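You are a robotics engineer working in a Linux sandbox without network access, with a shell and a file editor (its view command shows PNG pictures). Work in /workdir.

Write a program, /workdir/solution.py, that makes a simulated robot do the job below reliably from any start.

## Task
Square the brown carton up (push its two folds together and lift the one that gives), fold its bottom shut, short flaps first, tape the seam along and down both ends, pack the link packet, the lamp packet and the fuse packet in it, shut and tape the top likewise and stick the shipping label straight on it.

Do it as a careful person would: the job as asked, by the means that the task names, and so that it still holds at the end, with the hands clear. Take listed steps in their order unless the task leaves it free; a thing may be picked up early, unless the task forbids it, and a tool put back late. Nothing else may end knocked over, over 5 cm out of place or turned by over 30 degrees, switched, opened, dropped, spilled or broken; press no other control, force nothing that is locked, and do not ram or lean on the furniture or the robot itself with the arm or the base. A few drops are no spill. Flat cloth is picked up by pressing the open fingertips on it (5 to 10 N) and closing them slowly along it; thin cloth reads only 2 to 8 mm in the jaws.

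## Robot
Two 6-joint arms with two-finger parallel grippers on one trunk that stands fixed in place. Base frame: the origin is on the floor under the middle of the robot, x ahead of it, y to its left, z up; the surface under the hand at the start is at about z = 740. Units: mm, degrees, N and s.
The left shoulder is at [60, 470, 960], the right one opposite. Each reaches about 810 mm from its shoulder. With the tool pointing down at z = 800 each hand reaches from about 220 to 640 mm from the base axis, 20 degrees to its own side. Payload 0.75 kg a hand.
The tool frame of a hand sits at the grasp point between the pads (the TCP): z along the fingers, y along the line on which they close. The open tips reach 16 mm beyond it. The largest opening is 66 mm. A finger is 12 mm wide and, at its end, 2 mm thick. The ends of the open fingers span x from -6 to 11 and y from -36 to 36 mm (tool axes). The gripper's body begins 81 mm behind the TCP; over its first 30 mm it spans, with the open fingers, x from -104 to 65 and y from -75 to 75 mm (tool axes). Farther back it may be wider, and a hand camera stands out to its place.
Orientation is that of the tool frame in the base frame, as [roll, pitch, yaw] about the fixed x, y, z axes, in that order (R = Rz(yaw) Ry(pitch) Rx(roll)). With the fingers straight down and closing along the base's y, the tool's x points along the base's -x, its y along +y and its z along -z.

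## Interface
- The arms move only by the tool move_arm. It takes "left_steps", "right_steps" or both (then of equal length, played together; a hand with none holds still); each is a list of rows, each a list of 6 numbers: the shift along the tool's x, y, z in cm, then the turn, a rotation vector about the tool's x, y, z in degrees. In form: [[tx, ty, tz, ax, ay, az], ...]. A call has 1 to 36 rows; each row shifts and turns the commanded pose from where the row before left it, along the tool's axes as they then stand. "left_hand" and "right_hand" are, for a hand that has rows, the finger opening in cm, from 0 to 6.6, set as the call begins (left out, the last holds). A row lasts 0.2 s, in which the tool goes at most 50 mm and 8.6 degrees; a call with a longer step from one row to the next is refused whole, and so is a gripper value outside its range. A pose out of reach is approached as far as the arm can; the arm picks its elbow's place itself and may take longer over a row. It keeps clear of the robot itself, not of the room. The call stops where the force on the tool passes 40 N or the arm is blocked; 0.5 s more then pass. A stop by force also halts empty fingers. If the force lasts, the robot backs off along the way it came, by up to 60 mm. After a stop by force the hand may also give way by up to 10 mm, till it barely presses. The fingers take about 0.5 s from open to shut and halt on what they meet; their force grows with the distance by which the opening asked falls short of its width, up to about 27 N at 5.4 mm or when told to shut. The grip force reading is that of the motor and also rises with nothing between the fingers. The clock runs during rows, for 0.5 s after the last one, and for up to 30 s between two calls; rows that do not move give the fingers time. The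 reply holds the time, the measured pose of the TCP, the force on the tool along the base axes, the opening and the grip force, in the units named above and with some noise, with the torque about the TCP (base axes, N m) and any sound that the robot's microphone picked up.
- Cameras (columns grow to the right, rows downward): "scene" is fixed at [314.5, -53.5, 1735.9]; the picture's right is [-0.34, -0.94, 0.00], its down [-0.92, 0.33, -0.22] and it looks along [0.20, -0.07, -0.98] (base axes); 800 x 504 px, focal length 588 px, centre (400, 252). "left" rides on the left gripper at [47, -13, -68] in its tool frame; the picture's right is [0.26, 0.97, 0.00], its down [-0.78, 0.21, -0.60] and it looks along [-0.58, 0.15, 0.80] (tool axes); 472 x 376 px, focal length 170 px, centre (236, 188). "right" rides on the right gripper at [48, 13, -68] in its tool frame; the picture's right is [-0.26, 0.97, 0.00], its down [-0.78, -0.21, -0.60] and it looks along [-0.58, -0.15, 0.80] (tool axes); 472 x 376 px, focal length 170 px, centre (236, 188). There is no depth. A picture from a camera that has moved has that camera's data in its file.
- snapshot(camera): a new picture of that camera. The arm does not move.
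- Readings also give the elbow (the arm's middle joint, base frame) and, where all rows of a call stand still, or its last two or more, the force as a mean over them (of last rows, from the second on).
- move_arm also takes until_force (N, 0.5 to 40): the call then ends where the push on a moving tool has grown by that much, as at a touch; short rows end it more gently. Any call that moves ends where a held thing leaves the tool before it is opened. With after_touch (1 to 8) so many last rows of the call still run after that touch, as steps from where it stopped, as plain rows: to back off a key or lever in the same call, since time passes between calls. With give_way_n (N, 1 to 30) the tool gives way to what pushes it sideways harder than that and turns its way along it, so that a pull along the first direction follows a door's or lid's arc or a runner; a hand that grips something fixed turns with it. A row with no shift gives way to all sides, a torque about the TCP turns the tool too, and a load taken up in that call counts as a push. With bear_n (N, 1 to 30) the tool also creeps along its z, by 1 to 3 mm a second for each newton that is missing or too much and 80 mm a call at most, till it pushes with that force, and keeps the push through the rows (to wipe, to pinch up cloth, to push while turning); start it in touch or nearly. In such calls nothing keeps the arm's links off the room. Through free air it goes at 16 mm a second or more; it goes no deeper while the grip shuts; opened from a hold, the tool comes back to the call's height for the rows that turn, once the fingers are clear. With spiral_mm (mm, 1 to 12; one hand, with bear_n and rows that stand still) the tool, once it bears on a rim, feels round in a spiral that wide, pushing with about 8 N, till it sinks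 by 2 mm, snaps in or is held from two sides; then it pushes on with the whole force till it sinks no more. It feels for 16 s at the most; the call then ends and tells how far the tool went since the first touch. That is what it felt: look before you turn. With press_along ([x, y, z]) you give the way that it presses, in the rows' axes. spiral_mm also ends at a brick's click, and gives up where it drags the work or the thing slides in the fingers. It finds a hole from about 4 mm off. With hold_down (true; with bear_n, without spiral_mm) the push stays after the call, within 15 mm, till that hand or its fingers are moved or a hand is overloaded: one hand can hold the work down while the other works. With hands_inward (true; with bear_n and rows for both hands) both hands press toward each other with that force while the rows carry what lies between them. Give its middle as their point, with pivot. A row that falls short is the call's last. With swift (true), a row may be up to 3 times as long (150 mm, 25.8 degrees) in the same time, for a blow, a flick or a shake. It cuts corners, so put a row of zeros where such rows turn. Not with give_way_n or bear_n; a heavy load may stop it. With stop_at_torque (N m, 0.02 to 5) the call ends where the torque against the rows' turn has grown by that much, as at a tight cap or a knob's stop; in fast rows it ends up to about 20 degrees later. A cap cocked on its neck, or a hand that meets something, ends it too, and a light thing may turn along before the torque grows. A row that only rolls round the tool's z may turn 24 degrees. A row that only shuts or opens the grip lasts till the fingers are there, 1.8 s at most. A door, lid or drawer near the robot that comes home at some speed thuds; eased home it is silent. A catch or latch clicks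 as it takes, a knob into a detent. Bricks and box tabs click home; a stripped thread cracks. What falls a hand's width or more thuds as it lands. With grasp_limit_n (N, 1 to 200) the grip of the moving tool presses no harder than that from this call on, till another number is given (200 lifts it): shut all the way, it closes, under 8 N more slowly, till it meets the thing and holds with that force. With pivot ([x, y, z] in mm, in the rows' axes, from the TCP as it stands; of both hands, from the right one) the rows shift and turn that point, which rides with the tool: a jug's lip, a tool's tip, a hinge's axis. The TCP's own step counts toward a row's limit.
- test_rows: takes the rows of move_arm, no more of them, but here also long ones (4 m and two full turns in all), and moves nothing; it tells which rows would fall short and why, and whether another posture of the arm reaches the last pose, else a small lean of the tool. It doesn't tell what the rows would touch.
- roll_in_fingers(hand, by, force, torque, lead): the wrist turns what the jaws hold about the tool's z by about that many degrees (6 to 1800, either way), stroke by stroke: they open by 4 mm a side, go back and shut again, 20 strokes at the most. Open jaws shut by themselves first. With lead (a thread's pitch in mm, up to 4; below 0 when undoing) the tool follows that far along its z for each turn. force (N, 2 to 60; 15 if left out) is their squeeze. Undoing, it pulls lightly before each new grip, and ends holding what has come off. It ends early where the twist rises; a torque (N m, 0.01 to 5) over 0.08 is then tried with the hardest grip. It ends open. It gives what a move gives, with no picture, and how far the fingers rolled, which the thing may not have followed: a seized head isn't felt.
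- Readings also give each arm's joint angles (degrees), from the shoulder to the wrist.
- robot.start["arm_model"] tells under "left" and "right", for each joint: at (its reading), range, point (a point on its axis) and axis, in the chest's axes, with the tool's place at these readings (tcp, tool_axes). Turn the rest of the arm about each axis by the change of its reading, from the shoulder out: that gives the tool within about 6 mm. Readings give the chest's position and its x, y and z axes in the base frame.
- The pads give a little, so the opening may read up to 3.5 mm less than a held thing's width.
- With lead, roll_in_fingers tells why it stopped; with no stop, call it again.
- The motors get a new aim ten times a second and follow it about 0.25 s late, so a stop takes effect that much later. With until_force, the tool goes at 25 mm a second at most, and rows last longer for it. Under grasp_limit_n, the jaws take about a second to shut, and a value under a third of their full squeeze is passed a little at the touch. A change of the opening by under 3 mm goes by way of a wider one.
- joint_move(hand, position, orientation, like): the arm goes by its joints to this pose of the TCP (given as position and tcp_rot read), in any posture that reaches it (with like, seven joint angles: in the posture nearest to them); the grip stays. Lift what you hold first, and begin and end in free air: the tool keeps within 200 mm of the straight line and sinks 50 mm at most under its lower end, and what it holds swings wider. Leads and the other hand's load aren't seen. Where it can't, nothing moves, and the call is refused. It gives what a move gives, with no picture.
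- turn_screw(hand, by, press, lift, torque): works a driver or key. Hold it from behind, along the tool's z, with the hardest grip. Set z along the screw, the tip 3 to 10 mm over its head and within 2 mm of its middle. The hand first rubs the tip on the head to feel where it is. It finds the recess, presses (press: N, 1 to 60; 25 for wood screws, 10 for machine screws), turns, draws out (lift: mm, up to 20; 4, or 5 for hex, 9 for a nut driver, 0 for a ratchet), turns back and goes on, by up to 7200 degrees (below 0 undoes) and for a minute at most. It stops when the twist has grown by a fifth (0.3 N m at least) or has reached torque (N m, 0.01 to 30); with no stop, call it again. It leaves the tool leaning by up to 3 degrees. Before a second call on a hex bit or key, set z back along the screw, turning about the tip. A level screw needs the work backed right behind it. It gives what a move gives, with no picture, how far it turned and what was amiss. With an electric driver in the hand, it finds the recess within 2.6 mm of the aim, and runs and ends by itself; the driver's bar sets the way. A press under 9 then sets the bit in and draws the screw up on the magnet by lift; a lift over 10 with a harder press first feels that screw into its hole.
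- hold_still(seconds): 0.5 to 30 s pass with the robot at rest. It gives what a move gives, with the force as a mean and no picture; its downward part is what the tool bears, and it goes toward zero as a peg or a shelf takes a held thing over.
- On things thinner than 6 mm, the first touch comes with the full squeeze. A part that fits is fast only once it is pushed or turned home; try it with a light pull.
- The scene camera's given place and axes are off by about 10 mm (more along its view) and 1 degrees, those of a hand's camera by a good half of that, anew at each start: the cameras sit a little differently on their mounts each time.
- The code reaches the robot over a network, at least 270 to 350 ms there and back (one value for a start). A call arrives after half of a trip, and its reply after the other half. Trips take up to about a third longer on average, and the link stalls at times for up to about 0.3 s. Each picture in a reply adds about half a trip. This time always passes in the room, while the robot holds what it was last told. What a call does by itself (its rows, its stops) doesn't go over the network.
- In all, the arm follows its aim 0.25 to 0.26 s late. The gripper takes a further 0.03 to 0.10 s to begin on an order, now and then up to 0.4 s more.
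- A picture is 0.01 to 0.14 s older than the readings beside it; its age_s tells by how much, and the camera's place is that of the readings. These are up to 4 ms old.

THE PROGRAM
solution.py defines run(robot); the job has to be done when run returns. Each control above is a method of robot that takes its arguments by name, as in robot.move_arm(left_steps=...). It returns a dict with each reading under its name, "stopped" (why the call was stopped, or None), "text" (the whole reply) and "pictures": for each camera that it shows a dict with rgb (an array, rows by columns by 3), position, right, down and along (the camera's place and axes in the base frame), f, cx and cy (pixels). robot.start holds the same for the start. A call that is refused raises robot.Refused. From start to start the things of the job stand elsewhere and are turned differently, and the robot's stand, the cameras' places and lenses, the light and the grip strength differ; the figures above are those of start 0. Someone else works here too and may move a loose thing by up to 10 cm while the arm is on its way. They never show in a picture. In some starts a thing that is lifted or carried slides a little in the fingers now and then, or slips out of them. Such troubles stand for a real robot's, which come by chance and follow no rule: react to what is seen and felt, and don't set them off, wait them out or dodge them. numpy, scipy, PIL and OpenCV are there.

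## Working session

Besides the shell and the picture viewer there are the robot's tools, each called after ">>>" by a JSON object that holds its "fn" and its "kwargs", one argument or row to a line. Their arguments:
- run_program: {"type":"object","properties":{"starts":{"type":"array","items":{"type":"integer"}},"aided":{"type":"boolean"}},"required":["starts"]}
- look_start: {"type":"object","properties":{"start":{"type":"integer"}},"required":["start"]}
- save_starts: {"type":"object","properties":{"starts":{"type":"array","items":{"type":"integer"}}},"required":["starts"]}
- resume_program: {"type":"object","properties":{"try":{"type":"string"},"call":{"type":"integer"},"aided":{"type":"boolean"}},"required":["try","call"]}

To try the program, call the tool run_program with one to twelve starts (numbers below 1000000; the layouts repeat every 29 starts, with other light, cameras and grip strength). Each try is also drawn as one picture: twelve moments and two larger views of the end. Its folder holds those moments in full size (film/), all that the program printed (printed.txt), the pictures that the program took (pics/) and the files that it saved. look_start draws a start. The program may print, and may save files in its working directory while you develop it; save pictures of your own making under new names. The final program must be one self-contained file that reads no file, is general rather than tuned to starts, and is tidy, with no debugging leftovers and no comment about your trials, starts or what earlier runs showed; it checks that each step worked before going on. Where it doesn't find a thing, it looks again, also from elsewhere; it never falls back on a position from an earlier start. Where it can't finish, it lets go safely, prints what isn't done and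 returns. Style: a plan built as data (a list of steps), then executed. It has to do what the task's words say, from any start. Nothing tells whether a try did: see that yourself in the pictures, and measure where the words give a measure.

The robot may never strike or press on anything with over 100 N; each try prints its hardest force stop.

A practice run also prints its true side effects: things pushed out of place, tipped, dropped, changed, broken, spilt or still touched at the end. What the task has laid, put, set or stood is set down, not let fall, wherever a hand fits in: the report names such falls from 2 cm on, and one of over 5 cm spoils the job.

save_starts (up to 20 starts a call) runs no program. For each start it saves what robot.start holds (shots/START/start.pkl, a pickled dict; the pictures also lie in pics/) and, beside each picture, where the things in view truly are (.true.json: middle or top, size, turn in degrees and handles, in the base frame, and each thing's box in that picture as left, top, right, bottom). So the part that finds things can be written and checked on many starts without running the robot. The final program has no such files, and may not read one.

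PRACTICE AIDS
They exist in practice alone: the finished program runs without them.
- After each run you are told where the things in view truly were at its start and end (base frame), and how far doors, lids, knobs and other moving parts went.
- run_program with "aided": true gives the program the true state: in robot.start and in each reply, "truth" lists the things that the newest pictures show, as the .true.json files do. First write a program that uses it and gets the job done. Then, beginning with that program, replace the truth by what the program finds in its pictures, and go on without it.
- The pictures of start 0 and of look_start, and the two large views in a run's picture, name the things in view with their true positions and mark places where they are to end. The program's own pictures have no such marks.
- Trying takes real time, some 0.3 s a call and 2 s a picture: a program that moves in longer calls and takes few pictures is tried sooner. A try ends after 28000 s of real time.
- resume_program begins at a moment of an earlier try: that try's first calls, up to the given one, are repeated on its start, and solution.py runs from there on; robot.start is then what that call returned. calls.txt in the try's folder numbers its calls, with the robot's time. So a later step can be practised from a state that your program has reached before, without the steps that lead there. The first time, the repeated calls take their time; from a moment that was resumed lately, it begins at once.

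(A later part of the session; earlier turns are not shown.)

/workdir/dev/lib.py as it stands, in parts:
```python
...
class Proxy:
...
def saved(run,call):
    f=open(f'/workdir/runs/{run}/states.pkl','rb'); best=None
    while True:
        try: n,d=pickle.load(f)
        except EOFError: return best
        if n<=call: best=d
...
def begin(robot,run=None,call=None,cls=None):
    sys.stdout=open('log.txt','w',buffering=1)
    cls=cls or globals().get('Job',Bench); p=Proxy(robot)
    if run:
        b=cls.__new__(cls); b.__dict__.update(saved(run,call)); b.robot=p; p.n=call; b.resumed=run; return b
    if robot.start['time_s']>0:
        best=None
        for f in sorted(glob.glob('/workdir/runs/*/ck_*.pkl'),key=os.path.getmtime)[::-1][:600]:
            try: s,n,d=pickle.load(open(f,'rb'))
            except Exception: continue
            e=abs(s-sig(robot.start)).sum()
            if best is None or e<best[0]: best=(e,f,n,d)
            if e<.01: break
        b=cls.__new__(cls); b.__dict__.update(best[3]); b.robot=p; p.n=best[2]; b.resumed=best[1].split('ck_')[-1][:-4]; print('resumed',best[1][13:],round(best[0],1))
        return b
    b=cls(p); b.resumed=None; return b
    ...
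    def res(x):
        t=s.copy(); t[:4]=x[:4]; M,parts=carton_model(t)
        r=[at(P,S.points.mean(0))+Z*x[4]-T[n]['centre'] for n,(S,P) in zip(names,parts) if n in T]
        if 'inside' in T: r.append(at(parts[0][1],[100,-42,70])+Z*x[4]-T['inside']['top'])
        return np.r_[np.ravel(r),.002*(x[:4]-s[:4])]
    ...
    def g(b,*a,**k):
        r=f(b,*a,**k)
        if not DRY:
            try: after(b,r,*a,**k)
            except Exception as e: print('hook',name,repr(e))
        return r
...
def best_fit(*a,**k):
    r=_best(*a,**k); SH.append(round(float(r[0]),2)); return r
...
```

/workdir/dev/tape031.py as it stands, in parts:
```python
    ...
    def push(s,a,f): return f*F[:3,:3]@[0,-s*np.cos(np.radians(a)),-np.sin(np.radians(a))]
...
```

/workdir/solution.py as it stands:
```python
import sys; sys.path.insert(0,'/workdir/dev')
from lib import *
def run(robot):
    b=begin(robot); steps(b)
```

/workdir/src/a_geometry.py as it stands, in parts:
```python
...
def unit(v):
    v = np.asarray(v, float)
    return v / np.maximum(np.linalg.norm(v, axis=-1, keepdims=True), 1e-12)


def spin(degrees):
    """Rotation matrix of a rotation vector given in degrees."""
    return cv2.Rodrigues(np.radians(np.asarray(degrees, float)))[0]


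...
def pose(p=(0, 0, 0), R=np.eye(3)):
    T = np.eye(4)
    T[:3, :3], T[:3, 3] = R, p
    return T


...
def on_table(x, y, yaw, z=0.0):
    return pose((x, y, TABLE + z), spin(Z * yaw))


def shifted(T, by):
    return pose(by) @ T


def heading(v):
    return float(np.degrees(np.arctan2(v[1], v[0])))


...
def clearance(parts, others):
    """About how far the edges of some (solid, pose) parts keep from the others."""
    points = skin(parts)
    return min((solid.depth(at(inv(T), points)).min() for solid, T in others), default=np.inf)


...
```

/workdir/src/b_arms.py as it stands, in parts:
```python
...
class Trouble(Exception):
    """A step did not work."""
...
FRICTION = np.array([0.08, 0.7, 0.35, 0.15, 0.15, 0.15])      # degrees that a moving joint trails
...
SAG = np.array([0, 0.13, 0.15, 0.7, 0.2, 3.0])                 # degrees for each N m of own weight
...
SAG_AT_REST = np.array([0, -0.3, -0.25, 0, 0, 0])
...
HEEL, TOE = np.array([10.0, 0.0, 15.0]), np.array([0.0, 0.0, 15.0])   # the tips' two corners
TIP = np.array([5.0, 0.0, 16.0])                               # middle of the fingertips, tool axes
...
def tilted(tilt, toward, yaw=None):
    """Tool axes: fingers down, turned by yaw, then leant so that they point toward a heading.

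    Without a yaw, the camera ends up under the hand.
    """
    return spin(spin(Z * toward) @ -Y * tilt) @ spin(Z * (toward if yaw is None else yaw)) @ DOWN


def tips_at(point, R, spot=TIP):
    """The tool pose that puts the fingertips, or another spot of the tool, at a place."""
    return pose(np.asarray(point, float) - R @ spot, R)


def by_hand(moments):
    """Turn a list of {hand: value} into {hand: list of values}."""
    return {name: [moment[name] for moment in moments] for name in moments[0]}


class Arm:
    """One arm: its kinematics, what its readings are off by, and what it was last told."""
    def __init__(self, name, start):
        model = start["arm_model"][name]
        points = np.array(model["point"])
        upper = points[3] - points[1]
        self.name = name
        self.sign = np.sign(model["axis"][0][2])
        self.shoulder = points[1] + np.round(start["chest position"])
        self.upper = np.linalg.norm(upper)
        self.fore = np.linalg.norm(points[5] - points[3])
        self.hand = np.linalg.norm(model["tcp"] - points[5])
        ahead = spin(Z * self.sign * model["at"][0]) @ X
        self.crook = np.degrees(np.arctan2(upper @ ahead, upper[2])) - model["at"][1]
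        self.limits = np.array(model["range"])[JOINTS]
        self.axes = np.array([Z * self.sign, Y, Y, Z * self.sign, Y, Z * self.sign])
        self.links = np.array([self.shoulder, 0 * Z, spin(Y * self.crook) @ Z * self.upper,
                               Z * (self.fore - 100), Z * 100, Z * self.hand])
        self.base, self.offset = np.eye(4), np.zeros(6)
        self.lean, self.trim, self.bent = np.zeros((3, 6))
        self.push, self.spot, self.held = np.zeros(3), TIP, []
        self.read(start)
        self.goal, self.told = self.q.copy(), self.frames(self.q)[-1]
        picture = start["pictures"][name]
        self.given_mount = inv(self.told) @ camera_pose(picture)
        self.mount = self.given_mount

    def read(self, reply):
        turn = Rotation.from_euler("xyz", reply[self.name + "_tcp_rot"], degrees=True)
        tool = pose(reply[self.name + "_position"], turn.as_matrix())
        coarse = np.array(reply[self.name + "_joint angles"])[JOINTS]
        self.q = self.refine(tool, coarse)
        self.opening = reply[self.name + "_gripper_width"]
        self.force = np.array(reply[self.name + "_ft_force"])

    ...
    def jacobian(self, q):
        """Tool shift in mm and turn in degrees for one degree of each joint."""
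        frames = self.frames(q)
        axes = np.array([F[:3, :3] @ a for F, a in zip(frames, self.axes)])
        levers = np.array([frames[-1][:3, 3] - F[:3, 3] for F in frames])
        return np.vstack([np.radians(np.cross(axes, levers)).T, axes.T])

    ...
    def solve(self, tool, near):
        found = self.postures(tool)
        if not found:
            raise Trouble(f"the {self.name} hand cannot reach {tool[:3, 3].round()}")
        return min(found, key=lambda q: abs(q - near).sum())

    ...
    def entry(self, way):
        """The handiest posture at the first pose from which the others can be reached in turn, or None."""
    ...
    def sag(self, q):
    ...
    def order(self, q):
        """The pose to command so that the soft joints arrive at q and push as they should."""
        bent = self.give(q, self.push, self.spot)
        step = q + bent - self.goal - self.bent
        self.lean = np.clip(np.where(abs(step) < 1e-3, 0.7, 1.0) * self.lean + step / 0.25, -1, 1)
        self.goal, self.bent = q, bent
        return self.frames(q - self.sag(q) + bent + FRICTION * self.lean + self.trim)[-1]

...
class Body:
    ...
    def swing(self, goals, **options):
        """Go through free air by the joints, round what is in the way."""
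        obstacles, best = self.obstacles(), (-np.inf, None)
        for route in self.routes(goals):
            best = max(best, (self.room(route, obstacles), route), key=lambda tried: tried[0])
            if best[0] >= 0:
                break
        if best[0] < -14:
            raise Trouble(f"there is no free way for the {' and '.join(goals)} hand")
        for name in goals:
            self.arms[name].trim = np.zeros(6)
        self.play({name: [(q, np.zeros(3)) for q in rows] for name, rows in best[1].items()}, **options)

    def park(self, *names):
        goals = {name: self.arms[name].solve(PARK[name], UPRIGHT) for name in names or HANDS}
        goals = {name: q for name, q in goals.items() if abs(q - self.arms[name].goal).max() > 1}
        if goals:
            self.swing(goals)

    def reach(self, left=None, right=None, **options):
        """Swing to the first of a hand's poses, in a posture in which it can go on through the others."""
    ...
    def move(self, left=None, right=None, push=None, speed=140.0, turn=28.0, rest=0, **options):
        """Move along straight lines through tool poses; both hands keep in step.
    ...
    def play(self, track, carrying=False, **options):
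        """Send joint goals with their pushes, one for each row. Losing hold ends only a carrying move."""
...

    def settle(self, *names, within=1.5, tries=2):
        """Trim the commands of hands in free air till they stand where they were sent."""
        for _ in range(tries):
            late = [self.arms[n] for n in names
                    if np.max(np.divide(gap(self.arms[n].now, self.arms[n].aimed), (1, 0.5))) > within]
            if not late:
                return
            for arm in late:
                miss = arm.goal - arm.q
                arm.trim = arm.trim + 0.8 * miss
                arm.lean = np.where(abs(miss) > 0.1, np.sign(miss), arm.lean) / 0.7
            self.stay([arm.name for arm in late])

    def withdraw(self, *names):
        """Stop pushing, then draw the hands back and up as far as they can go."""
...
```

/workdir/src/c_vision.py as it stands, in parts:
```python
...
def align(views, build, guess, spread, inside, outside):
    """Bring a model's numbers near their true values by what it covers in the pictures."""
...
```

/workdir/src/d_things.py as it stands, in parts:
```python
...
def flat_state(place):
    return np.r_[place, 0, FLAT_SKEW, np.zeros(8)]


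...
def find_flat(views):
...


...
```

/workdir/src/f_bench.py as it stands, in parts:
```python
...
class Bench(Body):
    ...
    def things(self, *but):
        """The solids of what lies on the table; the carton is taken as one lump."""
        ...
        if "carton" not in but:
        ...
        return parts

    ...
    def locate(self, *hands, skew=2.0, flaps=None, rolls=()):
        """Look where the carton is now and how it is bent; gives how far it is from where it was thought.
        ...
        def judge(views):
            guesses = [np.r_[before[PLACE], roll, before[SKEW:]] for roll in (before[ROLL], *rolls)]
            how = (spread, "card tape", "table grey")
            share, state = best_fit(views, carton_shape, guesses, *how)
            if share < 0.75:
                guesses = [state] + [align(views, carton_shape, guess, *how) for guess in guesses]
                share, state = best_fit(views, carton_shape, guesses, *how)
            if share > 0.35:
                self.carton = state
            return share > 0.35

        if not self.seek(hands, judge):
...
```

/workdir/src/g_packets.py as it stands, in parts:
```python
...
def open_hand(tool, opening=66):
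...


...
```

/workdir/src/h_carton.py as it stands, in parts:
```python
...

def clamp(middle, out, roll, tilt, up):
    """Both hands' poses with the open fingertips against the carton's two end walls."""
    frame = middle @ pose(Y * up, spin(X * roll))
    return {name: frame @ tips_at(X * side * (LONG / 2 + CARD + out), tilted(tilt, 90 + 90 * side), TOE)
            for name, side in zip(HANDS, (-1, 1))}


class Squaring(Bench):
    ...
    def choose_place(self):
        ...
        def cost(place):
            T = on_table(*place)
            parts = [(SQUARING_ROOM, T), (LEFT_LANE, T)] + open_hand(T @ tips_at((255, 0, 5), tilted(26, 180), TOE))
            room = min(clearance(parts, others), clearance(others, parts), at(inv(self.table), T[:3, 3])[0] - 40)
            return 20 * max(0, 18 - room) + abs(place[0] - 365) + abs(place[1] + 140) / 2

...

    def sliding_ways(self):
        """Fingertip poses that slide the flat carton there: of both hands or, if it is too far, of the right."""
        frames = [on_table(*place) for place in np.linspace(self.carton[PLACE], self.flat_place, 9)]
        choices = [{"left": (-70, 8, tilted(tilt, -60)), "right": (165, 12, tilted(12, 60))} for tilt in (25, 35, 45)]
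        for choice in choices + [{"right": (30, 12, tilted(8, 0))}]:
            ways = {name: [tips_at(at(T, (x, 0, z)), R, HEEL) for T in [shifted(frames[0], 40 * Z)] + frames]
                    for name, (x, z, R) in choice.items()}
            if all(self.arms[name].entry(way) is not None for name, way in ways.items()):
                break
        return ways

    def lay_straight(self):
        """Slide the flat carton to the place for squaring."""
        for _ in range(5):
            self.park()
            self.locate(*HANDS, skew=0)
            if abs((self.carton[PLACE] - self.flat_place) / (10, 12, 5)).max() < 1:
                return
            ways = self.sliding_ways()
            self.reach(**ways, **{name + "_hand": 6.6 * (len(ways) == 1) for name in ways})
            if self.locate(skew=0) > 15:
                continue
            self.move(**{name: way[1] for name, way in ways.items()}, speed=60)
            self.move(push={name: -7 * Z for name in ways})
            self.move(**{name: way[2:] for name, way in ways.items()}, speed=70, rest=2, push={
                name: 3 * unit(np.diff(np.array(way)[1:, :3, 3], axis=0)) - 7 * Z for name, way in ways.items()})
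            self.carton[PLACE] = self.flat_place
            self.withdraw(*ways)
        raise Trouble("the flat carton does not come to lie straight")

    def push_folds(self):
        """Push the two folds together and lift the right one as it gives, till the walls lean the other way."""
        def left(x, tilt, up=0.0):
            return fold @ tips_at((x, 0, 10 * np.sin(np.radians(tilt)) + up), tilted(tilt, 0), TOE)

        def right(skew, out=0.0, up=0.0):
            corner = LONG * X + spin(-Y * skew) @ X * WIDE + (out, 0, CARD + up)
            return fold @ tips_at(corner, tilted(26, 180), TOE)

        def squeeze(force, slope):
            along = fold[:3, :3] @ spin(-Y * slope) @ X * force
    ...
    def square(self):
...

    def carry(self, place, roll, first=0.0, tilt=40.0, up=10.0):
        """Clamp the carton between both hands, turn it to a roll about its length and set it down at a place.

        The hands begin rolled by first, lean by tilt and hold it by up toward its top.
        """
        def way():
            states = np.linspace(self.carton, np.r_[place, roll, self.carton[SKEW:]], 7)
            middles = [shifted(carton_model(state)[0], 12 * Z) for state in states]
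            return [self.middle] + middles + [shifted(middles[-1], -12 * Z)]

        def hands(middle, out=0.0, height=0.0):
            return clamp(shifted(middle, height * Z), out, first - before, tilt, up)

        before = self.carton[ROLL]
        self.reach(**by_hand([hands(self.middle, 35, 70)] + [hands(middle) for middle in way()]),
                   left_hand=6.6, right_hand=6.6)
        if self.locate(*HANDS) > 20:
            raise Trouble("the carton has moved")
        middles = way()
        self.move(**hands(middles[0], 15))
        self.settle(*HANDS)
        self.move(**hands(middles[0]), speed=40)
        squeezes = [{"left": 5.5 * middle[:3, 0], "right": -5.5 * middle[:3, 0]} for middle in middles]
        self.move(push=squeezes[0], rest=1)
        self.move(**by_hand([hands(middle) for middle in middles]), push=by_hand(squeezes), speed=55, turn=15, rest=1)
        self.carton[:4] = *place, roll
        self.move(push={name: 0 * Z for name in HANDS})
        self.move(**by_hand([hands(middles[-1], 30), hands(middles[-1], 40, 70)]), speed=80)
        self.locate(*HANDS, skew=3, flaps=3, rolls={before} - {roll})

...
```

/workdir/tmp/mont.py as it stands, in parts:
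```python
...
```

```bash
cd /workdir && grep -v "stops so far" runs/045_start9/log.txt | sed -n '/STEP 3/,$p' | cut -c1-150 | sed 's/  */ /g; s/ fl .*//' | head -42; grep lay_straight runs/045_start7/log.txt | head -8| sed 's/  */ /g; s/ fl .*//'; grep -m3 find runs/045_start{7,9,13}/log.txt | grep 33\] | cut -c1-250
```

```text
STEP 3 square the carton up call 57 t 112
[60] loc square:136 [ 479. -217. -20. 0. 1.] 0.99 err [-1.5 -1.7 0.1 0.5 0. ]
[63] loc lay_straight:50 [ 478. -217. -20. 0. 2.] 0.98 err [-2.1 -1.6 0.1 -0. 0. ]
[65] loc lay_straight:55 [ 479. -217. -20. 0. 2.] 1.0 err [-1.7 -2. -0. -0.1 0.2]
[74] loc lay_straight:50 [ 400. -192. -35. 0. 2.] 0.98 err [-1.6 -1.5 -0.1 0.1 0.2]
[76] loc lay_straight:55 [ 400. -192. -35. 0. 2.] 0.98 err [-1.6 -1.3 -0.3 -0.1 0.2]
[86] loc lay_straight:50 [ 368. -144. -85. 0. 2.] 0.97 err [-1.9 -1.5 -0. 0.1 0.2]
[88] loc lay_straight:55 [ 370. -144. -85. 0. 2.] 0.99 err [-0.4 -1.7 -0.4 -0. 0.2]
[98] loc lay_straight:50 [ 352. -143. -87. 0. 2.] 0.95 err [-1.6 -1.4 -0.2 0.1 0.2]
[102] loc push_folds:84 [ 353. -143. -87. 0. 2.] 0.89 err [-1.2 -2. -0.2 -0. 0.2]
[122] loc square:151 [ 348. -110. -88. 0. 65.] 0.79 err [-1.1 -1.5 -0.2 -0. 0. ]
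[126] loc push_folds:84 [ 348. -110. -87. 0. 65.] 0.8 err [-1. -1.6 -0.1 -0. 0. ]
[133] loc square:151 [ 349. -113. -87. 0. 65.] 0.8 err [-1.2 -1.8 -0.1 -0. -0.2]
[137] loc push_folds:84 [ 349. -112. -87. 0. 65.] 0.77 err [-1.2 -1.7 0.1 -0. -0.2]
[144] loc square:151 [ 350. -115. -87. 0. 65.] 0.77 err [-1.3 -1.6 -0.1 -0. -0.1]
[148] loc push_folds:84 [ 350. -115. -87. 0. 65.] 0.76 err [-1.2 -1.5 -0.1 -0. -0.1]
[155] loc square:151 [ 348. -118. -87. 0. 65.] 0.79 err [-1.3 -1.7 -0. -0. 0.1]
[159] loc push_folds:84 [ 348. -118. -87. 0. 65.] 0.75 err [-1.3 -1.6 0.1 -0. 0.1]
[166] loc square:151 [ 346. -121. -87. 0. 65.] 0.76 err [-1.4 -1.9 -0.1 -0. -0.1]
[170] loc push_folds:84 [ 346. -121. -87. 0. 65.] 0.76 err [-1.3 -1.8 0. -0. -0.1]
[177] loc square:151 [ 346. -124. -86. 0. 65.] 0.79 err [-1.4 -1.9 -0.1 -0. -0.1]
[181] loc push_folds:84 [ 346. -123. -86. 0. 65.] 0.76 err [-1.3 -1.6 0. -0. -0.1]
[188] loc square:151 [ 345. -126. -86. 0. 65.] 0.79 err [-1.3 -1.6 -0.1 -0. -0.1]
Trying to square the carton up: the carton's corners stand at 65 degrees.
[197] loc square:136 [ 345. -126. -86. 0. 65.] 0.98 err [-1.4 -1.6 -0.1 -0.1 0.3]
[201] loc push_folds:84 [ 345. -126. -86. 0. 65.] 0.77 err [-1.4 -1.4 -0.1 -0. 0.3]
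[208] loc square:151 [ 346. -128. -86. 0. 65.] 0.76 err [-1.3 -1.8 -0.1 -0. -0.2]
[212] loc push_folds:84 [ 346. -128. -86. 0. 65.] 0.74 err [-1.3 -1.5 0.1 -0. -0.2]
[219] loc square:151 [ 345. -131. -86. 0. 65.] 0.79 err [-1.4 -1.8 -0.1 0. 0.1]
[223] loc push_folds:84 [ 345. -131. -86. 0. 65.] 0.76 err [-1.3 -1.6 0. 0. 0.1]
[230] loc square:151 [ 345. -133. -86. 0. 65.] 0.79 err [-1.5 -1.6 -0.1 -0. -0. ]
[234] loc push_folds:84 [ 345. -133. -86. 0. 65.] 0.75 err [-1.5 -1.5 0.1 -0. -0. ]
[241] loc square:151 [ 344. -135. -86. 0. 65.] 0.79 err [-1.5 -1.9 -0.1 -0. 0.1]
[245] loc push_folds:84 [ 344. -135. -86. 0. 65.] 0.76 err [-1.3 -1.7 0. -0. 0.1]
[252] loc square:151 [ 343. -137. -86. 0. 67.] 0.8 err [-1.4 -1.9 -0.1 -0. -0.1]
[260] loc square:151 [344. -26. -94. 0. 41.] 0.72 err [-0.3 -1.3 -0. -0.1 -0.4]
[264] loc push_folds:84 [344. -27. -94. 0. 41.] 0.8 err [-0.5 -1.5 -0.1 -0.1 -0.4]
[271] loc square:151 [352. 1. -94. 0. 66.] 0.77 err [-0.7 -1.3 -0.2 -0. 0. ]
Trying to square the carton up: the carton's corners stand at 66 degrees.
[280] loc square:136 [352. 1. -94. 0. 66.] 0.91 err [-0.5 -1.5 0. 0. -0.1]
[284] loc push_folds:84 [352. 1. -94. 0. 66.] 0.8 err [-0.6 -1.3 -0. -0. -0.1]
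[291] loc square:151 [358. -9. -95. 0. 74.] 0.78 err [-1. -1.3 -0.4 -0.1 0.1]
[97] loc lay_straight:50 [ 502. -239. -137. 0. 2.] 0.98 err [-3. -1.9 -0.3 -0.1 0.2]
[99] loc lay_straight:55 [ 503. -239. -137. 0. 2.] 0.99 err [-2.9 -1.8 -0.3 -0.1 0.2]
[112] loc lay_straight:50 [ 423. -189. -178. 0. 2.] 0.96 err [-3.7 -1.6 -0.1 -0.1 0.2]
[114] loc lay_straight:55 [ 423. -189. -178. 0. 2.] 1.0 err [-3.7 -1.7 -0. -0.1 0.2]
[123] loc lay_straight:50 [ 416. -188. -1. 0. 2.] 0.75 err [ -4. -0.8 179.9 -0.2 0. ]
[125] loc lay_straight:55 [ 416. -191. -2. 0. 2.] 0.97 err [ -3.8 -3.4 179.4 0. 0.2]
[135] loc lay_straight:50 [ 373. -137. -93. 0. 2.] 0.46 err [ -2.2 -1.4 180. -0.1 0.2]
[158] loc lay_straight:50 [ 373. -138. -93. 0. 2.] 0.74 err [ -1.9 175. -9.1 156.2 0.2]
runs/045_start7/log.txt:[33] find gun[ 491. -522.    5.]E[-4.  1.  1.] label[644.  69.  29.]E[-3. -3.  0.] link[369.  24.  34.]E[-3. -1. -0.] lamp[534.  57. -88.]E[-3. -2.  0.] fuse[374. 154.  70.] [0.7, 0.97, 0.97, 0.94, 0.86]
runs/045_start9/log.txt:[33] find gun[ 499. -490.    6.]E[-3. -0.  1.] label[549.  67. -28.] link[493. 199. -62.] lamp[378.  18.  14.] fuse[360. 241. -25.] [0.86, 0.88, 0.98, 0.98, 0.88]
```

```bash
cd /workdir && grep -n -A9 "def sag" dev/src_old/b_arms.py | tail -4; grep -n "^SAG\|^FRICTION\|^GIVE" dev/src_old/b_arms.py; cat > tmp/t_fric.py <<'E'
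import sys; sys.path.insert(0,'/workdir/dev')
from lib import *
np.set_printoptions(precision=2,suppress=True,linewidth=200)
s0=pickle.load(open('shots/0/start.pkl','rb')); A_=[Arm(h,s0) for h in HANDS]
for r in sys.argv[1:]:
    D=np.loadtxt(f'runs/{r}/joints.txt')
    for h in (0,1):
        d=D[D[:,0]==h][:70]; q=d[:,1:7]; e=d[:,7:13]; g=np.array([(A_[h].sag(x)-SAG_AT_REST)/np.maximum(SAG,1e-9) for x in q])[1:]; dq=np.diff(q,axis=0); e=e[1:]; o=[]
        for j in range(6):
            m=abs(dq[:,j])>.4; A=np.c_[np.sign(dq[:,j])[m],-g[m,j],-np.ones(m.sum())]; y=e[:,j][m]; w=np.ones(len(y))
            for _ in range(30): c=np.linalg.lstsq(A*w[:,None],y*w,rcond=None)[0]; w=1/np.sqrt(abs(y-A@c)+.02)
            o.append((*c,np.median(abs(y-A@c))))
        o=np.array(o); print(r[-8:],h,'fr',o[1:5,0],'sag',o[1:,1],'rest',o[1:5,2],'mad',o[1:5,3])
print(g.mean(0),g.std(0))
E
python tmp/t_fric.py 045_start{0,7,9,13} 041_start35 017_start35
```

```text
158-                torque[j] += 0.00981 * mass * (lever[0] * axis[1] - lever[1] * axis[0])
159-        return SAG * torque + SAG_AT_REST
160-
161-    def give(self, q, force, spot):
8:FRICTION = np.array([0.08, 0.7, 0.35, 0.15, 0.15, 0.15])      # degrees that a moving joint trails
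11:SAG = np.array([0, 0.13, 0.15, 0.7, 0.2, 3.0])                 # degrees for each N m of own weight
12:GIVE = np.array([0.78, 0.13, 0.15, 0.7, 0.4, 3.0])             # degrees for each N m from outside
13:SAG_AT_REST = np.array([0, -0.3, -0.25, 0, 0, 0])
5_start0 0 fr [ 0.85  0.4  -0.24  0.25] sag [ 0.14  0.16 -0.57  0.24 12.44] rest [-1.17 -0.5   0.51  0.02] mad [0.12 0.17 0.16 0.14]
5_start0 1 fr [0.71 0.12 0.3  0.22] sag [ 0.1  -0.21  0.36  0.81 -2.77] rest [-0.58  0.9   0.03 -0.05] mad [0.15 0.25 0.36 0.15]
5_start7 0 fr [ 0.98  0.23 -0.13  0.21] sag [0.16 0.04 0.59 0.89 1.88] rest [-1.14 -0.16  0.17 -0.03] mad [0.16 0.23 0.13 0.2 ]
5_start7 1 fr [0.68 0.21 0.2  0.13] sag [ 0.08  0.21 -0.71  1.09  4.17] rest [-0.36 -0.79  0.48 -0.08] mad [0.11 0.25 0.21 0.15]
5_start9 0 fr [ 0.85  0.34 -0.16  0.24] sag [ 0.12 -0.03  0.19  0.52  9.66] rest [-1.1   0.25  0.04  0.03] mad [0.14 0.17 0.38 0.29]
5_start9 1 fr [0.49 0.41 0.06 0.3 ] sag [  0.03   0.16  -1.12  -0.76 -22.85] rest [-0.06 -0.51  0.43 -0.01] mad [0.15 0.25 0.24 0.1 ]
_start13 0 fr [ 0.71  0.39 -0.01  0.29] sag [  0.1    0.2   -0.57   1.02 -28.01] rest [-0.76 -0.58  0.4  -0.18] mad [0.14 0.16 0.34 0.17]
_start13 1 fr [0.58 0.38 0.25 0.26] sag [  0.1    0.18  -1.73  -1.51 -26.97] rest [-0.39 -0.51  0.32 -0.11] mad [0.14 0.18 0.34 0.18]
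_start35 0 fr [ 0.5   0.37 -0.02  0.19] sag [0.01 0.32 2.97 0.04 6.95] rest [ 0.65 -0.77 -0.93  0.07] mad [0.14 0.1  0.09 0.09]
_start35 1 fr [ 0.57  0.46 -0.01  0.08] sag [   0.06    0.08    1.79   -0.32 -343.03] rest [0.27 0.03 0.01 0.08] mad [0. 0. 0. 0.]
_start35 0 fr [0.94 0.62 0.09 0.08] sag [0.14 0.58 2.84 2.21 3.52] rest [-0.2  -1.63  0.96 -0.86] mad [0.   0.02 0.11 0.11]
_start35 1 fr [ 0.66  0.55  0.13 -0.01] sag [0.1  0.15 2.87 0.76 3.54] rest [ 0.07 -0.1   0.68 -0.09] mad [0.05 0.11 0.18 0.14]
[ 0.    7.96  3.16 -0.27  0.39 -0.  ] [0.   0.83 1.41 0.09 0.29 0.02]
```

```bash
cd /workdir && cat > tmp/t_fric2.py <<'E'
import sys; sys.path.insert(0,'/workdir/dev')
from lib import *
np.set_printoptions(precision=2,suppress=True,linewidth=200)
def allstates(run):
    f=open(f'/workdir/runs/{run}/states.pkl','rb'); o={}
    while True:
        try: n,d=pickle.load(f)
        except EOFError: return o
        o.setdefault(n,d)
for r in sys.argv[1:]:
    S=allstates(r); ns=sorted(S); stop=int([l for l in open(f'runs/{r}/log.txt') if l.startswith('STEP 3')][0].split()[-3])
    for h in HANDS:
        rows=[]; late=[]
        for a,n,c in zip(ns,ns[1:],ns[2:]):
            A,B,C=(S[k]['arms'][h] for k in (a,n,c))
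            if abs(A.goal-B.goal).max()>.5 and not B.push.any() and not B.trim.any() and at(B.now,TIP)[2]>765 and abs(B.q-B.goal).max()<4 and B.lean.any():
                rows.append((B.q-B.goal,B.lean,B.sag(B.goal)-SAG_AT_REST,B.jacobian(B.q)[:3]))
                if abs(C.goal-B.goal).max()==0 and not C.trim.any() and not C.push.any(): late.append((C.q-B.q)*B.lean)
        E,L,G,J=map(np.array,zip(*rows)); o=[]; res=E*0
        for j in range(6):
            A=np.c_[L[:,j],G[:,j],np.ones(len(E))]; c=np.linalg.solve(A.T@A+np.diag([1,.3,1]),A.T@E[:,j]); res[:,j]=E[:,j]-A@c; o.append(c)
        o=np.array(o); print(r[-8:],h[0],len(E),'fr',o[:3,0],'sag',o[1:3,1],'rest',o[:,2],'sd',res.std(0),'late',np.sqrt(np.mean(np.square(late),0))[:3],'mm',*[np.sqrt((np.einsum('nij,nj->ni',J,e)**2).mean(0)).round(1) for e in (E,res)])
E
python tmp/t_fric2.py 045_start{0,7,9,13} | sed 's/  */ /g; s/0\././g'
```

```text
5_start0 l 43 fr [ .16 -.04 -.18] sag [-.1 .47] rest [-.19 -.73 -.37 .32 .14 -.05] sd [.28 .41 .37 .51 .28 .58] late [.03 .08 .14] mm [1.7 3.3 7.2] [1.5 2.4 2.5]
5_start0 r 36 fr [.2 .01 .01] sag [-.34 -.6 ] rest [-.16 -.03 .07 .22 -. -.32] sd [.23 .24 .37 .53 .33 .46] late [.08 .12 .2 ] mm [2.2 2.1 6. ] [1.4 1.8 2.3]
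5_start7 l 47 fr [ .22 -.19 .02] sag [.12 .14] rest [-.08 -.81 -.24 .5 .05 -.22] sd [.2 .44 .56 .51 .4 .48] late [.02 .46 .2 ] mm [2.2 2.5 8.2] [2.1 1.7 3.9]
5_start7 r 36 fr [.02 .04 .08] sag [-.26 -.16] rest [ .06 -.07 -.04 .1 -.04 .05] sd [.34 .27 .41 .77 .38 .61] late [.06 .18 .28] mm [1.5 2.1 4.1] [1.5 1.5 2.3]
5_start9 l 62 fr [ .03 .02 -.01] sag [-.27 -.94] rest [ .04 -.69 .52 .25 .18 .03] sd [.27 .32 .32 .47 .31 .49] late [.05 .08 .18] mm [1.5 2.3 8.7] [1.6 1.2 1.5]
5_start9 r 91 fr [-.02 .09 -.11] sag [-.3 .16] rest [-.02 .05 -.31 .48 -.17 -.2 ] sd [.22 .27 .38 .32 .27 .34] late [.13 .07 .15] mm [1.8 2.6 4. ] [1.3 1.3 2.4]
_start13 l 50 fr [ .07 .05 -.06] sag [-.39 -.08] rest [-.09 -.18 -.09 .17 -.06 .1 ] sd [.21 .35 .25 .58 .28 .51] late [.05 .06 .14] mm [1.3 2. 6.2] [1.2 1.3 2.7]
_start13 r 41 fr [ .03 .16 -.05] sag [-.24 -.29] rest [-.19 -.07 .05 .11 -.17 -.06] sd [.23 .28 .35 .66 .3 .66] late [.08 .14 .16] mm [1.9 1. 3.4] [.9 1.2 2.1]
```

```bash
cd /workdir
python - <<'E'
p='src/b_arms.py'; s=open(p).read()
s=s.replace('''SAG = np.array([0, 0.13, 0.15, 0.7, 0.2, 3.0]) ''','''SAG = np.array([0, 0.11, 0.13, 0.7, 0.2, 3.0]) ''')
s=s.replace('''SAG_AT_REST = np.array([0, -0.3, -0.25, 0, 0, 0])
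''','''BIAS = np.array([0, 0.5, 0.3, 0, 0, 0])                        # degrees by which a joint stands short anyway
''')
s=s.replace('''        self.push, self.spot, self.held = np.zeros(3), TIP, []
''','''        self.habits = np.column_stack([FRICTION, -np.ones(6), BIAS])
        self.doubt = np.tile(np.diag([0.15, 0.35, 0.5]) ** 2, (6, 1, 1))
        self.push, self.spot, self.held = np.zeros(3), TIP, []
''')
s=s.replace('''        return SAG * torque + SAG_AT_REST
''','''        return SAG * torque

    def traits(self):
        """What keeps each joint from its command: friction, weight and a bias. habits are their gains."""
        return np.column_stack([self.lean, self.sag(self.goal), np.ones(6)])

    def learn(self):
        """Refit the habits to where a move through free air has ended."""
        traits = self.traits()
        spread = np.einsum("jik,jk->ji", self.doubt, traits)
        gain = spread / ((spread * traits).sum(1, keepdims=True) + 0.35 ** 2)
        self.habits = self.habits + gain * np.clip(self.goal - self.q, -1.2, 1.2)[:, None]
        self.doubt = self.doubt - gain[:, :, None] * spread[:, None, :]
''')
s=s.replace('''self.frames(q - self.sag(q) + bent + FRICTION * self.lean + self.trim)[-1]''','''self.frames(q + (self.habits * self.traits()).sum(1) + bent + self.trim)[-1]''')
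s=s.replace('''        self.play({name: [(q, np.zeros(3)) for q in rows] for name, rows in best[1].items()}, **options)
''','''        eased = {name: [*rows[:-1], 0.3 * rows[-2:][0] + 0.7 * rows[-1], rows[-1]] for name, rows in best[1].items()}
        self.play({name: [(q, np.zeros(3)) for q in rows] for name, rows in eased.items()}, **options)
        for name in goals:
            if not self.arms[name].held:
                self.arms[name].learn()
''')
s=s.replace("def settle(self, *names, within=1.5, tries=2):","def settle(self, *names, within=2.2, tries=2):")
open(p,'w').write(s)

p='src/f_bench.py'; s=open(p).read()
s=s.replace('''            if share < 0.75:
                guesses = [state] + [align(views, carton_shape, guess, *how) for guess in guesses]
                share, state = best_fit(views, carton_shape, guesses, *how)
            if share > 0.35:
                self.carton = state
''','''            if share < 0.75:
                guesses = [state] + [align(views, carton_shape, guess, *how) for guess in guesses] if skew else []
                guesses += [flat_state(find_flat(views))] * int(before[ROLL] == 0)
                share, state = best_fit(views, carton_shape, guesses, *how)
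            if share > 0.35:
                self.carton = state if 7 < state[SKEW] < 168 else flat_state(state[PLACE])
''')
open(p,'w').write(s)

p='src/h_carton.py'; s=open(p).read()
a=s.index('    def sliding_ways'); b=s.index('    def carry')
s=s[:a]+'''    def sliding_ways(self):
        """Fingertip poses that slide the flat carton to its place or, if the left hand is too far, nearer to that."""
        def way(place, spot, R):
            frames = [on_table(*between) for between in np.linspace(self.carton[PLACE], place, 9)]
            return [tips_at(at(T, spot), R, HEEL) for T in [shifted(frames[0], 40 * Z)] + frames]

        for spot, tilt, toward in itertools.product(((-70, 0, 8), (-70, -80, 8), (-70, 80, 8)), (25, 38, 50), (-80, -45)):
            left = way(self.flat_place, spot, tilted(tilt, toward))
            if self.left.entry(left) is not None and min(
                    clearance(open_hand(tool), self.things("carton")) for tool in left) > 8:
                return {"left": left, "right": way(self.flat_place, (150, 0, 12), tilted(12, 60))}
        return {"right": way(self.carton[PLACE] + 70 * unit((self.flat_place - self.carton[PLACE]) * (1, 1, 0)),
                             (60, 0, 12), tilted(8, 0))}

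    def lay_straight(self):
        """Slide the flat carton to the place for squaring."""
        for _ in range(7):
            self.park()
            self.locate(*HANDS, skew=0)
            if abs((self.carton[PLACE] - self.flat_place) / (10, 12, 5)).max() < 1:
                return
            ways = self.sliding_ways()
            self.reach(**ways, **{name + "_hand": 0 for name in ways})
            if self.locate(skew=0) > 15:
                continue
            self.move(**{name: way[1] for name, way in ways.items()}, speed=60)
            self.move(push={name: -7 * Z for name in ways})
            self.move(**{name: way[2:] for name, way in ways.items()}, speed=70, rest=2, push={
                name: 3.5 * unit(np.diff(np.array(way)[1:, :3, 3], axis=0)) - 7 * Z for name, way in ways.items()})
            self.carton[PLACE] = self.flat_place
            self.withdraw(*ways)
        raise Trouble("the flat carton does not come to lie straight")

    def brace(self, tilt, right):
        """Set the left fingertips on the table against the left fold, and bring the right hand to its first pose.

        right gives that hand's poses in the frame of the fold, which is returned.
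        """
        self.reach(left=self.left_fold @ [stop(-25, tilt, 60), stop(0, tilt), stop(0, 55)],
                   right=self.left_fold @ right, left_hand=6.6, right_hand=6.6)
        if self.locate(*HANDS, skew=0.1) > 15:
            raise Trouble("the carton has moved")
        self.move(left=self.left_fold @ stop(-16, tilt, 8), right=self.left_fold @ right[1])
        self.settle(*HANDS)
        return self.left_fold

    def push_folds(self):
        """Push the two folds together and lift the right one as it gives, till the walls lean the other way.

        Each hand rests on the table so that its pushing edge is as high as the hinge of its fold.
        """
        opening = (15.0, 16.5, 13.5)[self.squeezes % 3]
        edge = TIP + Y * (opening / 2 + 0.6)

        def right(skew, out=0.0, up=0.0):
            return tips_at(LONG * X + spin(-Y * skew) @ X * WIDE + (out, 0, CARD + up), tilted(30, 180, 90), edge)

        def squeeze(force, slope, down=8.0):
            along = fold[:3, :3] @ spin(-Y * slope) @ X
            return {"left": min(force, 19) * along * (1, 1, 0) - down * Z, "right": -force * along}

        def span():
            return np.linalg.norm(at(self.left.now, TOE) - at(self.right.now, edge))

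        self.squeezes += 1
        fold = self.brace(23, [right(0, 20, 60), right(0, 12, 14), right(FLAT_SKEW), right(118)])
        self.move(left=fold @ stop(-8, 23), right=fold @ right(FLAT_SKEW, 8), right_hand=opening / 10,
                  push={name: -3 * Z for name in HANDS}, speed=30, rest=3)
        self.move(left=fold @ stop(2, 23), right=fold @ right(FLAT_SKEW, -2), push=squeeze(13, 14, 3), speed=15, rest=2)
        flat = span()
        self.move(right=[fold @ pose(R=spin(-Y * a)) @ right(FLAT_SKEW) for a in (5, 10)],
                  push=squeeze(13, 11), speed=50, rest=1)
        for force in range(16, 38, 3):
            if span() < flat - 5:
                break
            if force > 34:
                self.move(push=squeeze(8, 11))
                self.move(right=fold @ right(FLAT_SKEW), speed=50)
                raise Trouble("the folds do not give")
            self.move(push=squeeze(force, 11), rest=1)
        skews = np.linspace(36, 118, 8)
        self.move(left=[fold @ stop(0, np.interp(a, (20, 95), (28, 55))) for a in skews],
                  right=[fold @ right(a, 0, -1) for a in skews], speed=50, rest=2,
                  push=by_hand([squeeze(np.interp(a, (36, 75), (11, 5)), 0.4 * a) for a in skews]))
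        self.move(right=[fold @ right(a) for a in (105, 92, 80)], push=squeeze(0, 0, 0), speed=60)
        self.move(left=fold @ [stop(-20, 55, 8), stop(-70, 45, 100)], right=fold @ [right(70, 25, 10), right(70, 70, 50)])
        self.carton = np.r_[at(fold, (112, 0, 0))[:2], self.carton[2], 0, 80, np.zeros(8)]

    def overbend(self, skew):
        """Take the upper right edge between two fingers over to that skew and back, so that the creases yield."""
        def top(skew, up=0.0):
            corner = LONG * X + spin(-Y * skew) @ X * WIDE + Z * (2 * CARD + up)
            return tips_at(corner - 24 * X, tilted(np.interp(skew, (100, 145), (25, 5)), 180, 90), TIP + 22 * Y)

        def bend(angles):
            angles = np.linspace(*angles, int(abs(angles[1] - angles[0]) / 9) + 2)
            self.move(right=[fold @ top(a) for a in angles], speed=70, rest=2,
                      push={"right": [-np.interp(a, (70, 110), (3, 8)) * Z for a in angles]})

        start, halfway = self.carton[SKEW], min(skew, 116)
        fold = self.brace(55, [top(start, 50), top(start, 25), top(90), top(skew)])
        self.move(left=fold @ stop(-3, 55), right=fold @ top(start), right_hand=4.4, speed=40, rest=1,
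                  push={"left": -10 * Z, "right": -3 * Z})
        bend((start, halfway))
        self.move(left=fold @ [stop(-15, 55, 8), stop(-150, 55, 120)], push={"left": 0 * Z})
        bend((halfway, skew))
        self.move(right=[fold @ top(a) for a in np.linspace(skew, 90, 6)] + [fold @ top(90, 50)], speed=70,
                  push={"right": [-force * Z for force in (6, 5, 4, 3, 1, 0, 0)]})
        self.move(right=fold @ tips_at((320, 0, 200), tilted(20, 180, 90)), right_hand=6.6)
        self.carton[:2], self.carton[SKEW] = at(fold, (100, 0, 0))[:2], 90

    def square(self):
        self.locate(*HANDS, skew=15)
        if self.carton[SKEW] == FLAT_SKEW:
            self.lay_straight()
            self.push_folds()
            self.locate(*HANDS, skew=15)
        if self.carton[SKEW] == FLAT_SKEW:
            raise Trouble("the carton has stayed flat")
        over, back = 118.0, 66.0
        for _ in range(6):
            short = 90 - self.carton[SKEW]
            if abs(short) < 3:
                return
            if short > 0:
                over = min(160, over + 1.15 * short * (short < 35))
            else:
                back += 1.5 * short
            self.overbend(over if short > 0 else back)
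            self.locate(*HANDS, skew=15)
        if abs(self.carton[SKEW] - 90) > 7:
            raise Trouble(f"the carton's corners stand at {self.carton[SKEW]:.0f} degrees")

'''+s[b:]
s=s.replace('''def clamp(middle''','''def stop(x, tilt, up=0.0):
    """The left hand with its fingertips on the table, in the frame of the left fold."""
    return tips_at((x, 0, 10 * np.sin(np.radians(tilt)) + up), tilted(tilt, 0), TOE)


def clamp(middle''')
s=s.replace("open_hand(T @ tips_at((255, 0, 5), tilted(26, 180), TOE))","open_hand(T @ tips_at((250, 0, 25), tilted(30, 180, 90)), 15)")
open(p,'w').write(s)
p='dev/lib.py'; s=open(p).read()
s=s.replace('''b.robot=p; p.n=call; b.resumed=run; return b''','''b.robot=p; p.n=call; b.resumed=run
        fresh=cls(Proxy(type('R',(),dict(start=pickle.load(open('/workdir/shots/0/start.pkl','rb')),Refused=None))))
        for o,n in [(b,fresh)]+[(b.arms[h],fresh.arms[h]) for h in HANDS]:
            for k,v in n.__dict__.items(): o.__dict__.setdefault(k,v)
        return b''')
open(p,'w').write(s)
E
cat > dev/savelayout.py <<'E'
import sys; sys.path.insert(0,'/workdir/dev')
from lib import *
for r in sys.argv[1:]:
    r=r.rstrip('/').split('/')[-1]; n=int([l for l in open(f'/workdir/runs/{r}/log.txt') if l.startswith('STEP 1 ')][0].split()[-3]); d=saved(r,n)
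    pickle.dump((d['places'],d['carton'][:3],np.r_[d['table'][:2,3],heading(d['table'][:,0])]),open(f"/workdir/ck/layout{int(r.split('start')[1])%29}.pkl",'wb'))
E
python dev/savelayout.py runs/045_*; python dev/dry.py 5 0 7 9 13 4 2>&1 | cut -c1-300
```

```text
0 [298.9 274.3   0.1]   link l 0 [321. 224.   0.]   fuse l 0 [393. 224.   0.]   lamp r 38 [321. 104.   0.]   lamp l 0 [465. 225.   0.] ok 73 calls 194 s cpu 2 [ 365. -140.  -90.]
7 [292.2 271.9  -0.1]   link l 0 [474. 221.  -0.]   lamp l 20 [554. 221.  -0.]   fuse l 0 [314. 222.  -0.] ok 62 calls 164 s cpu 1 [ 365. -140.  -90.]
9 [245.5 324.2  -0.2]   lamp l 0 [267. 274.  -0.] ok 43 calls 120 s cpu 1 [ 350. -140.  -90.]
13 [200.  273.7  -0.3]   link l 0 [462. 222.  -0.]   lamp l 0 [350. 223.  -0.]   fuse l 0 [246. 223.  -0.] ok 63 calls 167 s cpu 2 [ 340. -140.  -90.]
4 [312. 296.  -4.]   fuse l 0 [330. 245.  -4.]   link r 52 [397. 160. 176.]   link l 0 [402. 240.  -4.] ok 62 calls 163 s cpu 2 [ 365. -140.  -90.]
```

```bash
cd /workdir && sed -n 4,30p runs/038_start35/solution.py | cut -c1-200; head -40 runs/038_start35/log.txt | sed 's/  */ /g' | cut -c1-150; echo; head -22 runs/039_start35/log.txt | sed 's/  */ /g' | cut -c1-120; grep -i "pry\|heard" runs/034_start35/log.txt | head -12 | sed 's/  */ /g' | cut -c1-220
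```

```text
    b=begin(robot); F=rim(b)
    def pic(t): shot(b,centre=(400,-170,900),size=330,tag=t); print(tg(b).split('tool:')[-1])
    def go(*way,speed=35):
        b.move(right=[rol(b,F,x,z,l) for x,z,l,n,f in way],push={'right':[f*F[:3,:3]@[np.cos(np.radians(n)),0,-np.sin(np.radians(n))] for x,z,l,n,f in way]},speed=speed)
        print(way[-1],at(inv(F)@b.right.now,b.Rl[:3,3]).round(),b.right.force.round(),b.right.opening)
    b.move(push={'right':-13*Z}); go((90,15,48,90,13)); pic('top')
    go((92,17,50,90,0),(122,15,56,90,0),(122,-2,60,180,0))
    for f in (3,6,9,12):
        go((115,-2,60,180,f))
    for z in (-14,-26,-38,-50,-62): go((115,z,60,180,12))
    pic('down')
    for l in (48,42,36,30):
        go((115+max(42-l,0)*.5,-62,l,180,4))
        if 'snap' in heard(b): break
    go((160,-45,45,180,0),(150,70,45,0,0),speed=100); pic('off')
    go((-40,70,40,0,0),(-135,45,35,0,0),(-135,0,22,0,0),(-130,-50,13,0,0),speed=120)
    for f in (6,9,12,15,18):
        go((-115,-50,13,0,f))
        if 'rip' in heard(b): break
    pic('wall')
    for z in (-40,-30,-20): go((-115,z,15,0,f))
    go((-135,-10,22,0,0),(-135,45,35,0,0),(-40,70,40,0,0),(150,70,45,0,0),speed=120)
    b.move(right=rol(b,F,150,-45,75,130)); shot(b,'right'); print(tg(b))
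    b.move(push={'left':0*Z},rest=1); b.move(left=pose(Z*60)@b.left.aimed); b.jump('left',F@pose([-170,0,0],tilted(50,0,0))); b.grip(left=66); shot(b,'left'); see(b); check(b,'s17')
resumed /034_start35/ck_s14.pkl 0.0
 [201] heard: rip, rip, rip, rip, rip
(90, 15, 48, 90, 13) [101. -1. 6.] [-1. 1. 2.] 21.9
 c [ 0.8 22.9 99.3] h [3.2 1.4 6.3] swing -1.5 pry 13.0 low 903.0
(122, -2, 60, 180, 0) [129. 3. -4.] [-0. -1. -1.] 21.6
(115, -2, 60, 180, 3) [115. -0. 0.] [ 7. -5. -4.] 21.6
(115, -2, 60, 180, 6) [113. -1. 1.] [ 6. -7. -4.] 21.6
(115, -2, 60, 180, 9) [109. -5. 1.] [ 2. -4. -5.] 21.9
(115, -2, 60, 180, 12) [105. -7. 4.] [ 3. -4. -4.] 22.5
(115, -14, 60, 180, 12) [102. -7. -8.] [ 1. -3. -1.] 22.5
(115, -26, 60, 180, 12) [102. -5. -19.] [ 0. -4. -1.] 22.5
(115, -38, 60, 180, 12) [101. -6. -32.] [-0. -3. -1.] 22.5
(115, -50, 60, 180, 12) [101. -6. -43.] [ 1. -3. -2.] 22.5
(115, -62, 60, 180, 12) [101. -6. -55.] [ 0. -3. -1.] 22.5
 c [ 0.7 7.9 103.5] h [2.8 1.4 8.5] swing -1.3 pry 3.9 low 813.0
(115.0, -62, 48, 180, 4) [108. -1. -58.] [ 1. -2. -8.] 22.8
(115.0, -62, 42, 180, 4) [109. -0. -58.] [ 1. -0. -8.] 22.8
(118.0, -62, 36, 180, 4) [109. 1. -56.] [ 1. -1. -7.] 22.8
(121.0, -62, 30, 180, 4) [116. 2. -57.] [ 1. -2. -5.] 22.8
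 [218] heard: snap
(150, 70, 45, 0, 0) [156. 4. 68.] [-5. 2. -9.] 22.8
 c [ 0.5 9.9 103.1] h [2.7 3.2 8.4] swing -1.4 pry 4.0 low 943.0
(-130, -50, 13, 0, 0) [-129. -0. -48.] [ -7. -8. -10.] 21.9
(-115, -50, 13, 0, 6) [-109. 5. -53.] [13. 18. 4.] 21.9
(-115, -50, 13, 0, 9) [-102. 4. -54.] [ 3. 10. -4.] 21.9
(-115, -50, 13, 0, 12) [-95. 7. -55.] [ 6. 12. -1.] 22.5
(-115, -50, 13, 0, 15) [-90. 9. -56.] [12. 19. 5.] 22.8
(-115, -50, 13, 0, 18) [-85. 10. -56.] [ -4. 5. -10.] 22.8
 c [-0. 26.7 99.1] h [ 1.2 -0.7 8.8] swing -0.8 pry 16.8 low 835.0
(-115, -40, 15, 0, 18) [-80. 18. -50.] [13. 19. 3.] 22.8
(-115, -30, 15, 0, 18) [-78. 21. -37.] [-10. -3. -14.] 22.8
(-115, -20, 15, 0, 18) [-76. 23. -26.] [ -9. -3. -12.] 22.8
(150, 70, 45, 0, 0) [156. 1. 69.] [-6. 3. -9.] 21.6
gun tilt 89 in tool: c [ 2.1 18.5 105.7] h [ 2.1 2.3 12.5] swing 0.0 pry 9.8 low 838.0
 | [ 376.4 -157.1 -95.3 -90.1 88.8] [90 90 90 90 2 0 1 1] -1.3 2.1
CK s17 call 241 t 392.0

resumed /034_start35/ck_s14.pkl 0.0
 [201] heard: rip, rip, rip, rip, rip
(90, 15, 48, 90, 13) [102. -1. 6.] [-0. 1. 2.] 21.9
(122, -2, 80, 180, 0) [127. 3. -7.] [-0. -1. -2.] 21.6
(115, -2, 80, 180, 3) [116. -1. -5.] [ 6. -6. -7.] 21.6
(115, -2, 80, 180, 6) [116. -1. -5.] [ 4. -7. -7.] 21.6
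 [205] heard: rip
(115, -2, 80, 180, 9) [115. -2. -4.] [ 3. -8. -7.] 21.6
 [206] heard: rip
(115, -14, 80, 180, 10) [112. -2. -15.] [ 0. -6. -1.] 21.9
 [207] heard: rip
(115, -26, 80, 180, 10) [112. -3. -27.] [ 0. -5. -0.] 21.9
(115, -38, 80, 180, 10) [111. -3. -39.] [ 0. -6. -0.] 21.9
(115, -50, 80, 180, 10) [111. -3. -52.] [ 0. -6. -1.] 22.2
(115.0, -50, 55, 180, 4) [110. -1. -48.] [ 1. -0. -9.] 22.2
(115.0, -50, 45, 180, 4) [108. -1. -46.] [ 0. -0. -8.] 22.2
(118.5, -50, 38, 180, 4) [110. -1. -44.] [ 1. -1. -8.] 22.2
(121.5, -50, 32, 180, 4) [112. -1. -45.] [ 1. -0. -8.] 22.2
(124.5, -50, 26, 180, 4) [112. 3. -41.] [-7. -1. -8.] 22.2
(160, -50, 45, 180, 0) [166. 5. -51.] [ 0. 1. -2.] 22.2
gun tilt 89 in tool: c [ 0.3 12. 100.9] h [2.7 3. 6.7] swing -1.5 pry 5.5 low 823.0
CK taped call 220 t 360.4
l [ 389 -147 913] e[-0 -1 -1] F[ 0 -3 16] r [387 -45 857] e[ 6 -11 -6] F[11 16 2] c [ 2.9 24.5 97.8] h [3.9 2.7 5.1] swing -0.6 pry 13.3 low 844.0 21.9
 [186] heard: rip
l [ 389 -147 913] e[ 0 -1 -1] F[ 0 -2 18] r [395 -55 911] e[ 14 -21 -5] F[-2 0 -7] c [ 2. 24.8 98.4] h [3.6 2.6 5.8] swing -1.0 pry 13.5 low 899.0 22.2
l [ 389 -147 913] e[-0 -1 -1] F[-1 -2 18] r [383 -86 917] e[ 3 -5 -5] F[9 5 4] c [ 1.5 23.4 99.1] h [2.8 1.8 6.1] swing -0.8 pry 13.1 low 904.0 21.9
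 [191] heard: rip
l [ 329 -143 914] e[-1 1 -0] F[-0 -2 13] r [383 -85 919] e[ 2 -4 -4] F[ 4 2 -0] c [ 0.9 22.9 99.2] h [3.1 2.5 6.6] swing -1.3 pry 12.4 low 905.0 21.9
 [200] heard: rip, rip
l [ 329 -143 914] e[-1 1 -0] F[ 0 -3 14] r [ 383 -156 918] e[ 4 -8 -5] F[6 2 2] c [ 0.9 22.1 99.4] h [2.9 1.3 6.5] swing -1.3 pry 12.6 low 904.0 21.9
 [202] heard: snap, rip, rip
l [ 329 -143 914] e[-1 2 -0] F[-0 -2 14] r [ 380 -238 918] e[ 2 -10 -5] F[1 0 2] c [ 1. 21.6 99.6] h [2.1 1.7 6.4] swing -0.6 pry 12.1 low 905.0 21.6
l [ 336 -139 913] e[ 7 6 -1] F[-0 7 13] r [ 397 -267 891] e[19 -3 29] F[ -1 -20 22] c [ 3.9 27.7 96.6] h [3.1 0.6 5.7] swing 0.5 pry 16.6 low 897.0 23.1
 [213] heard: snap
```

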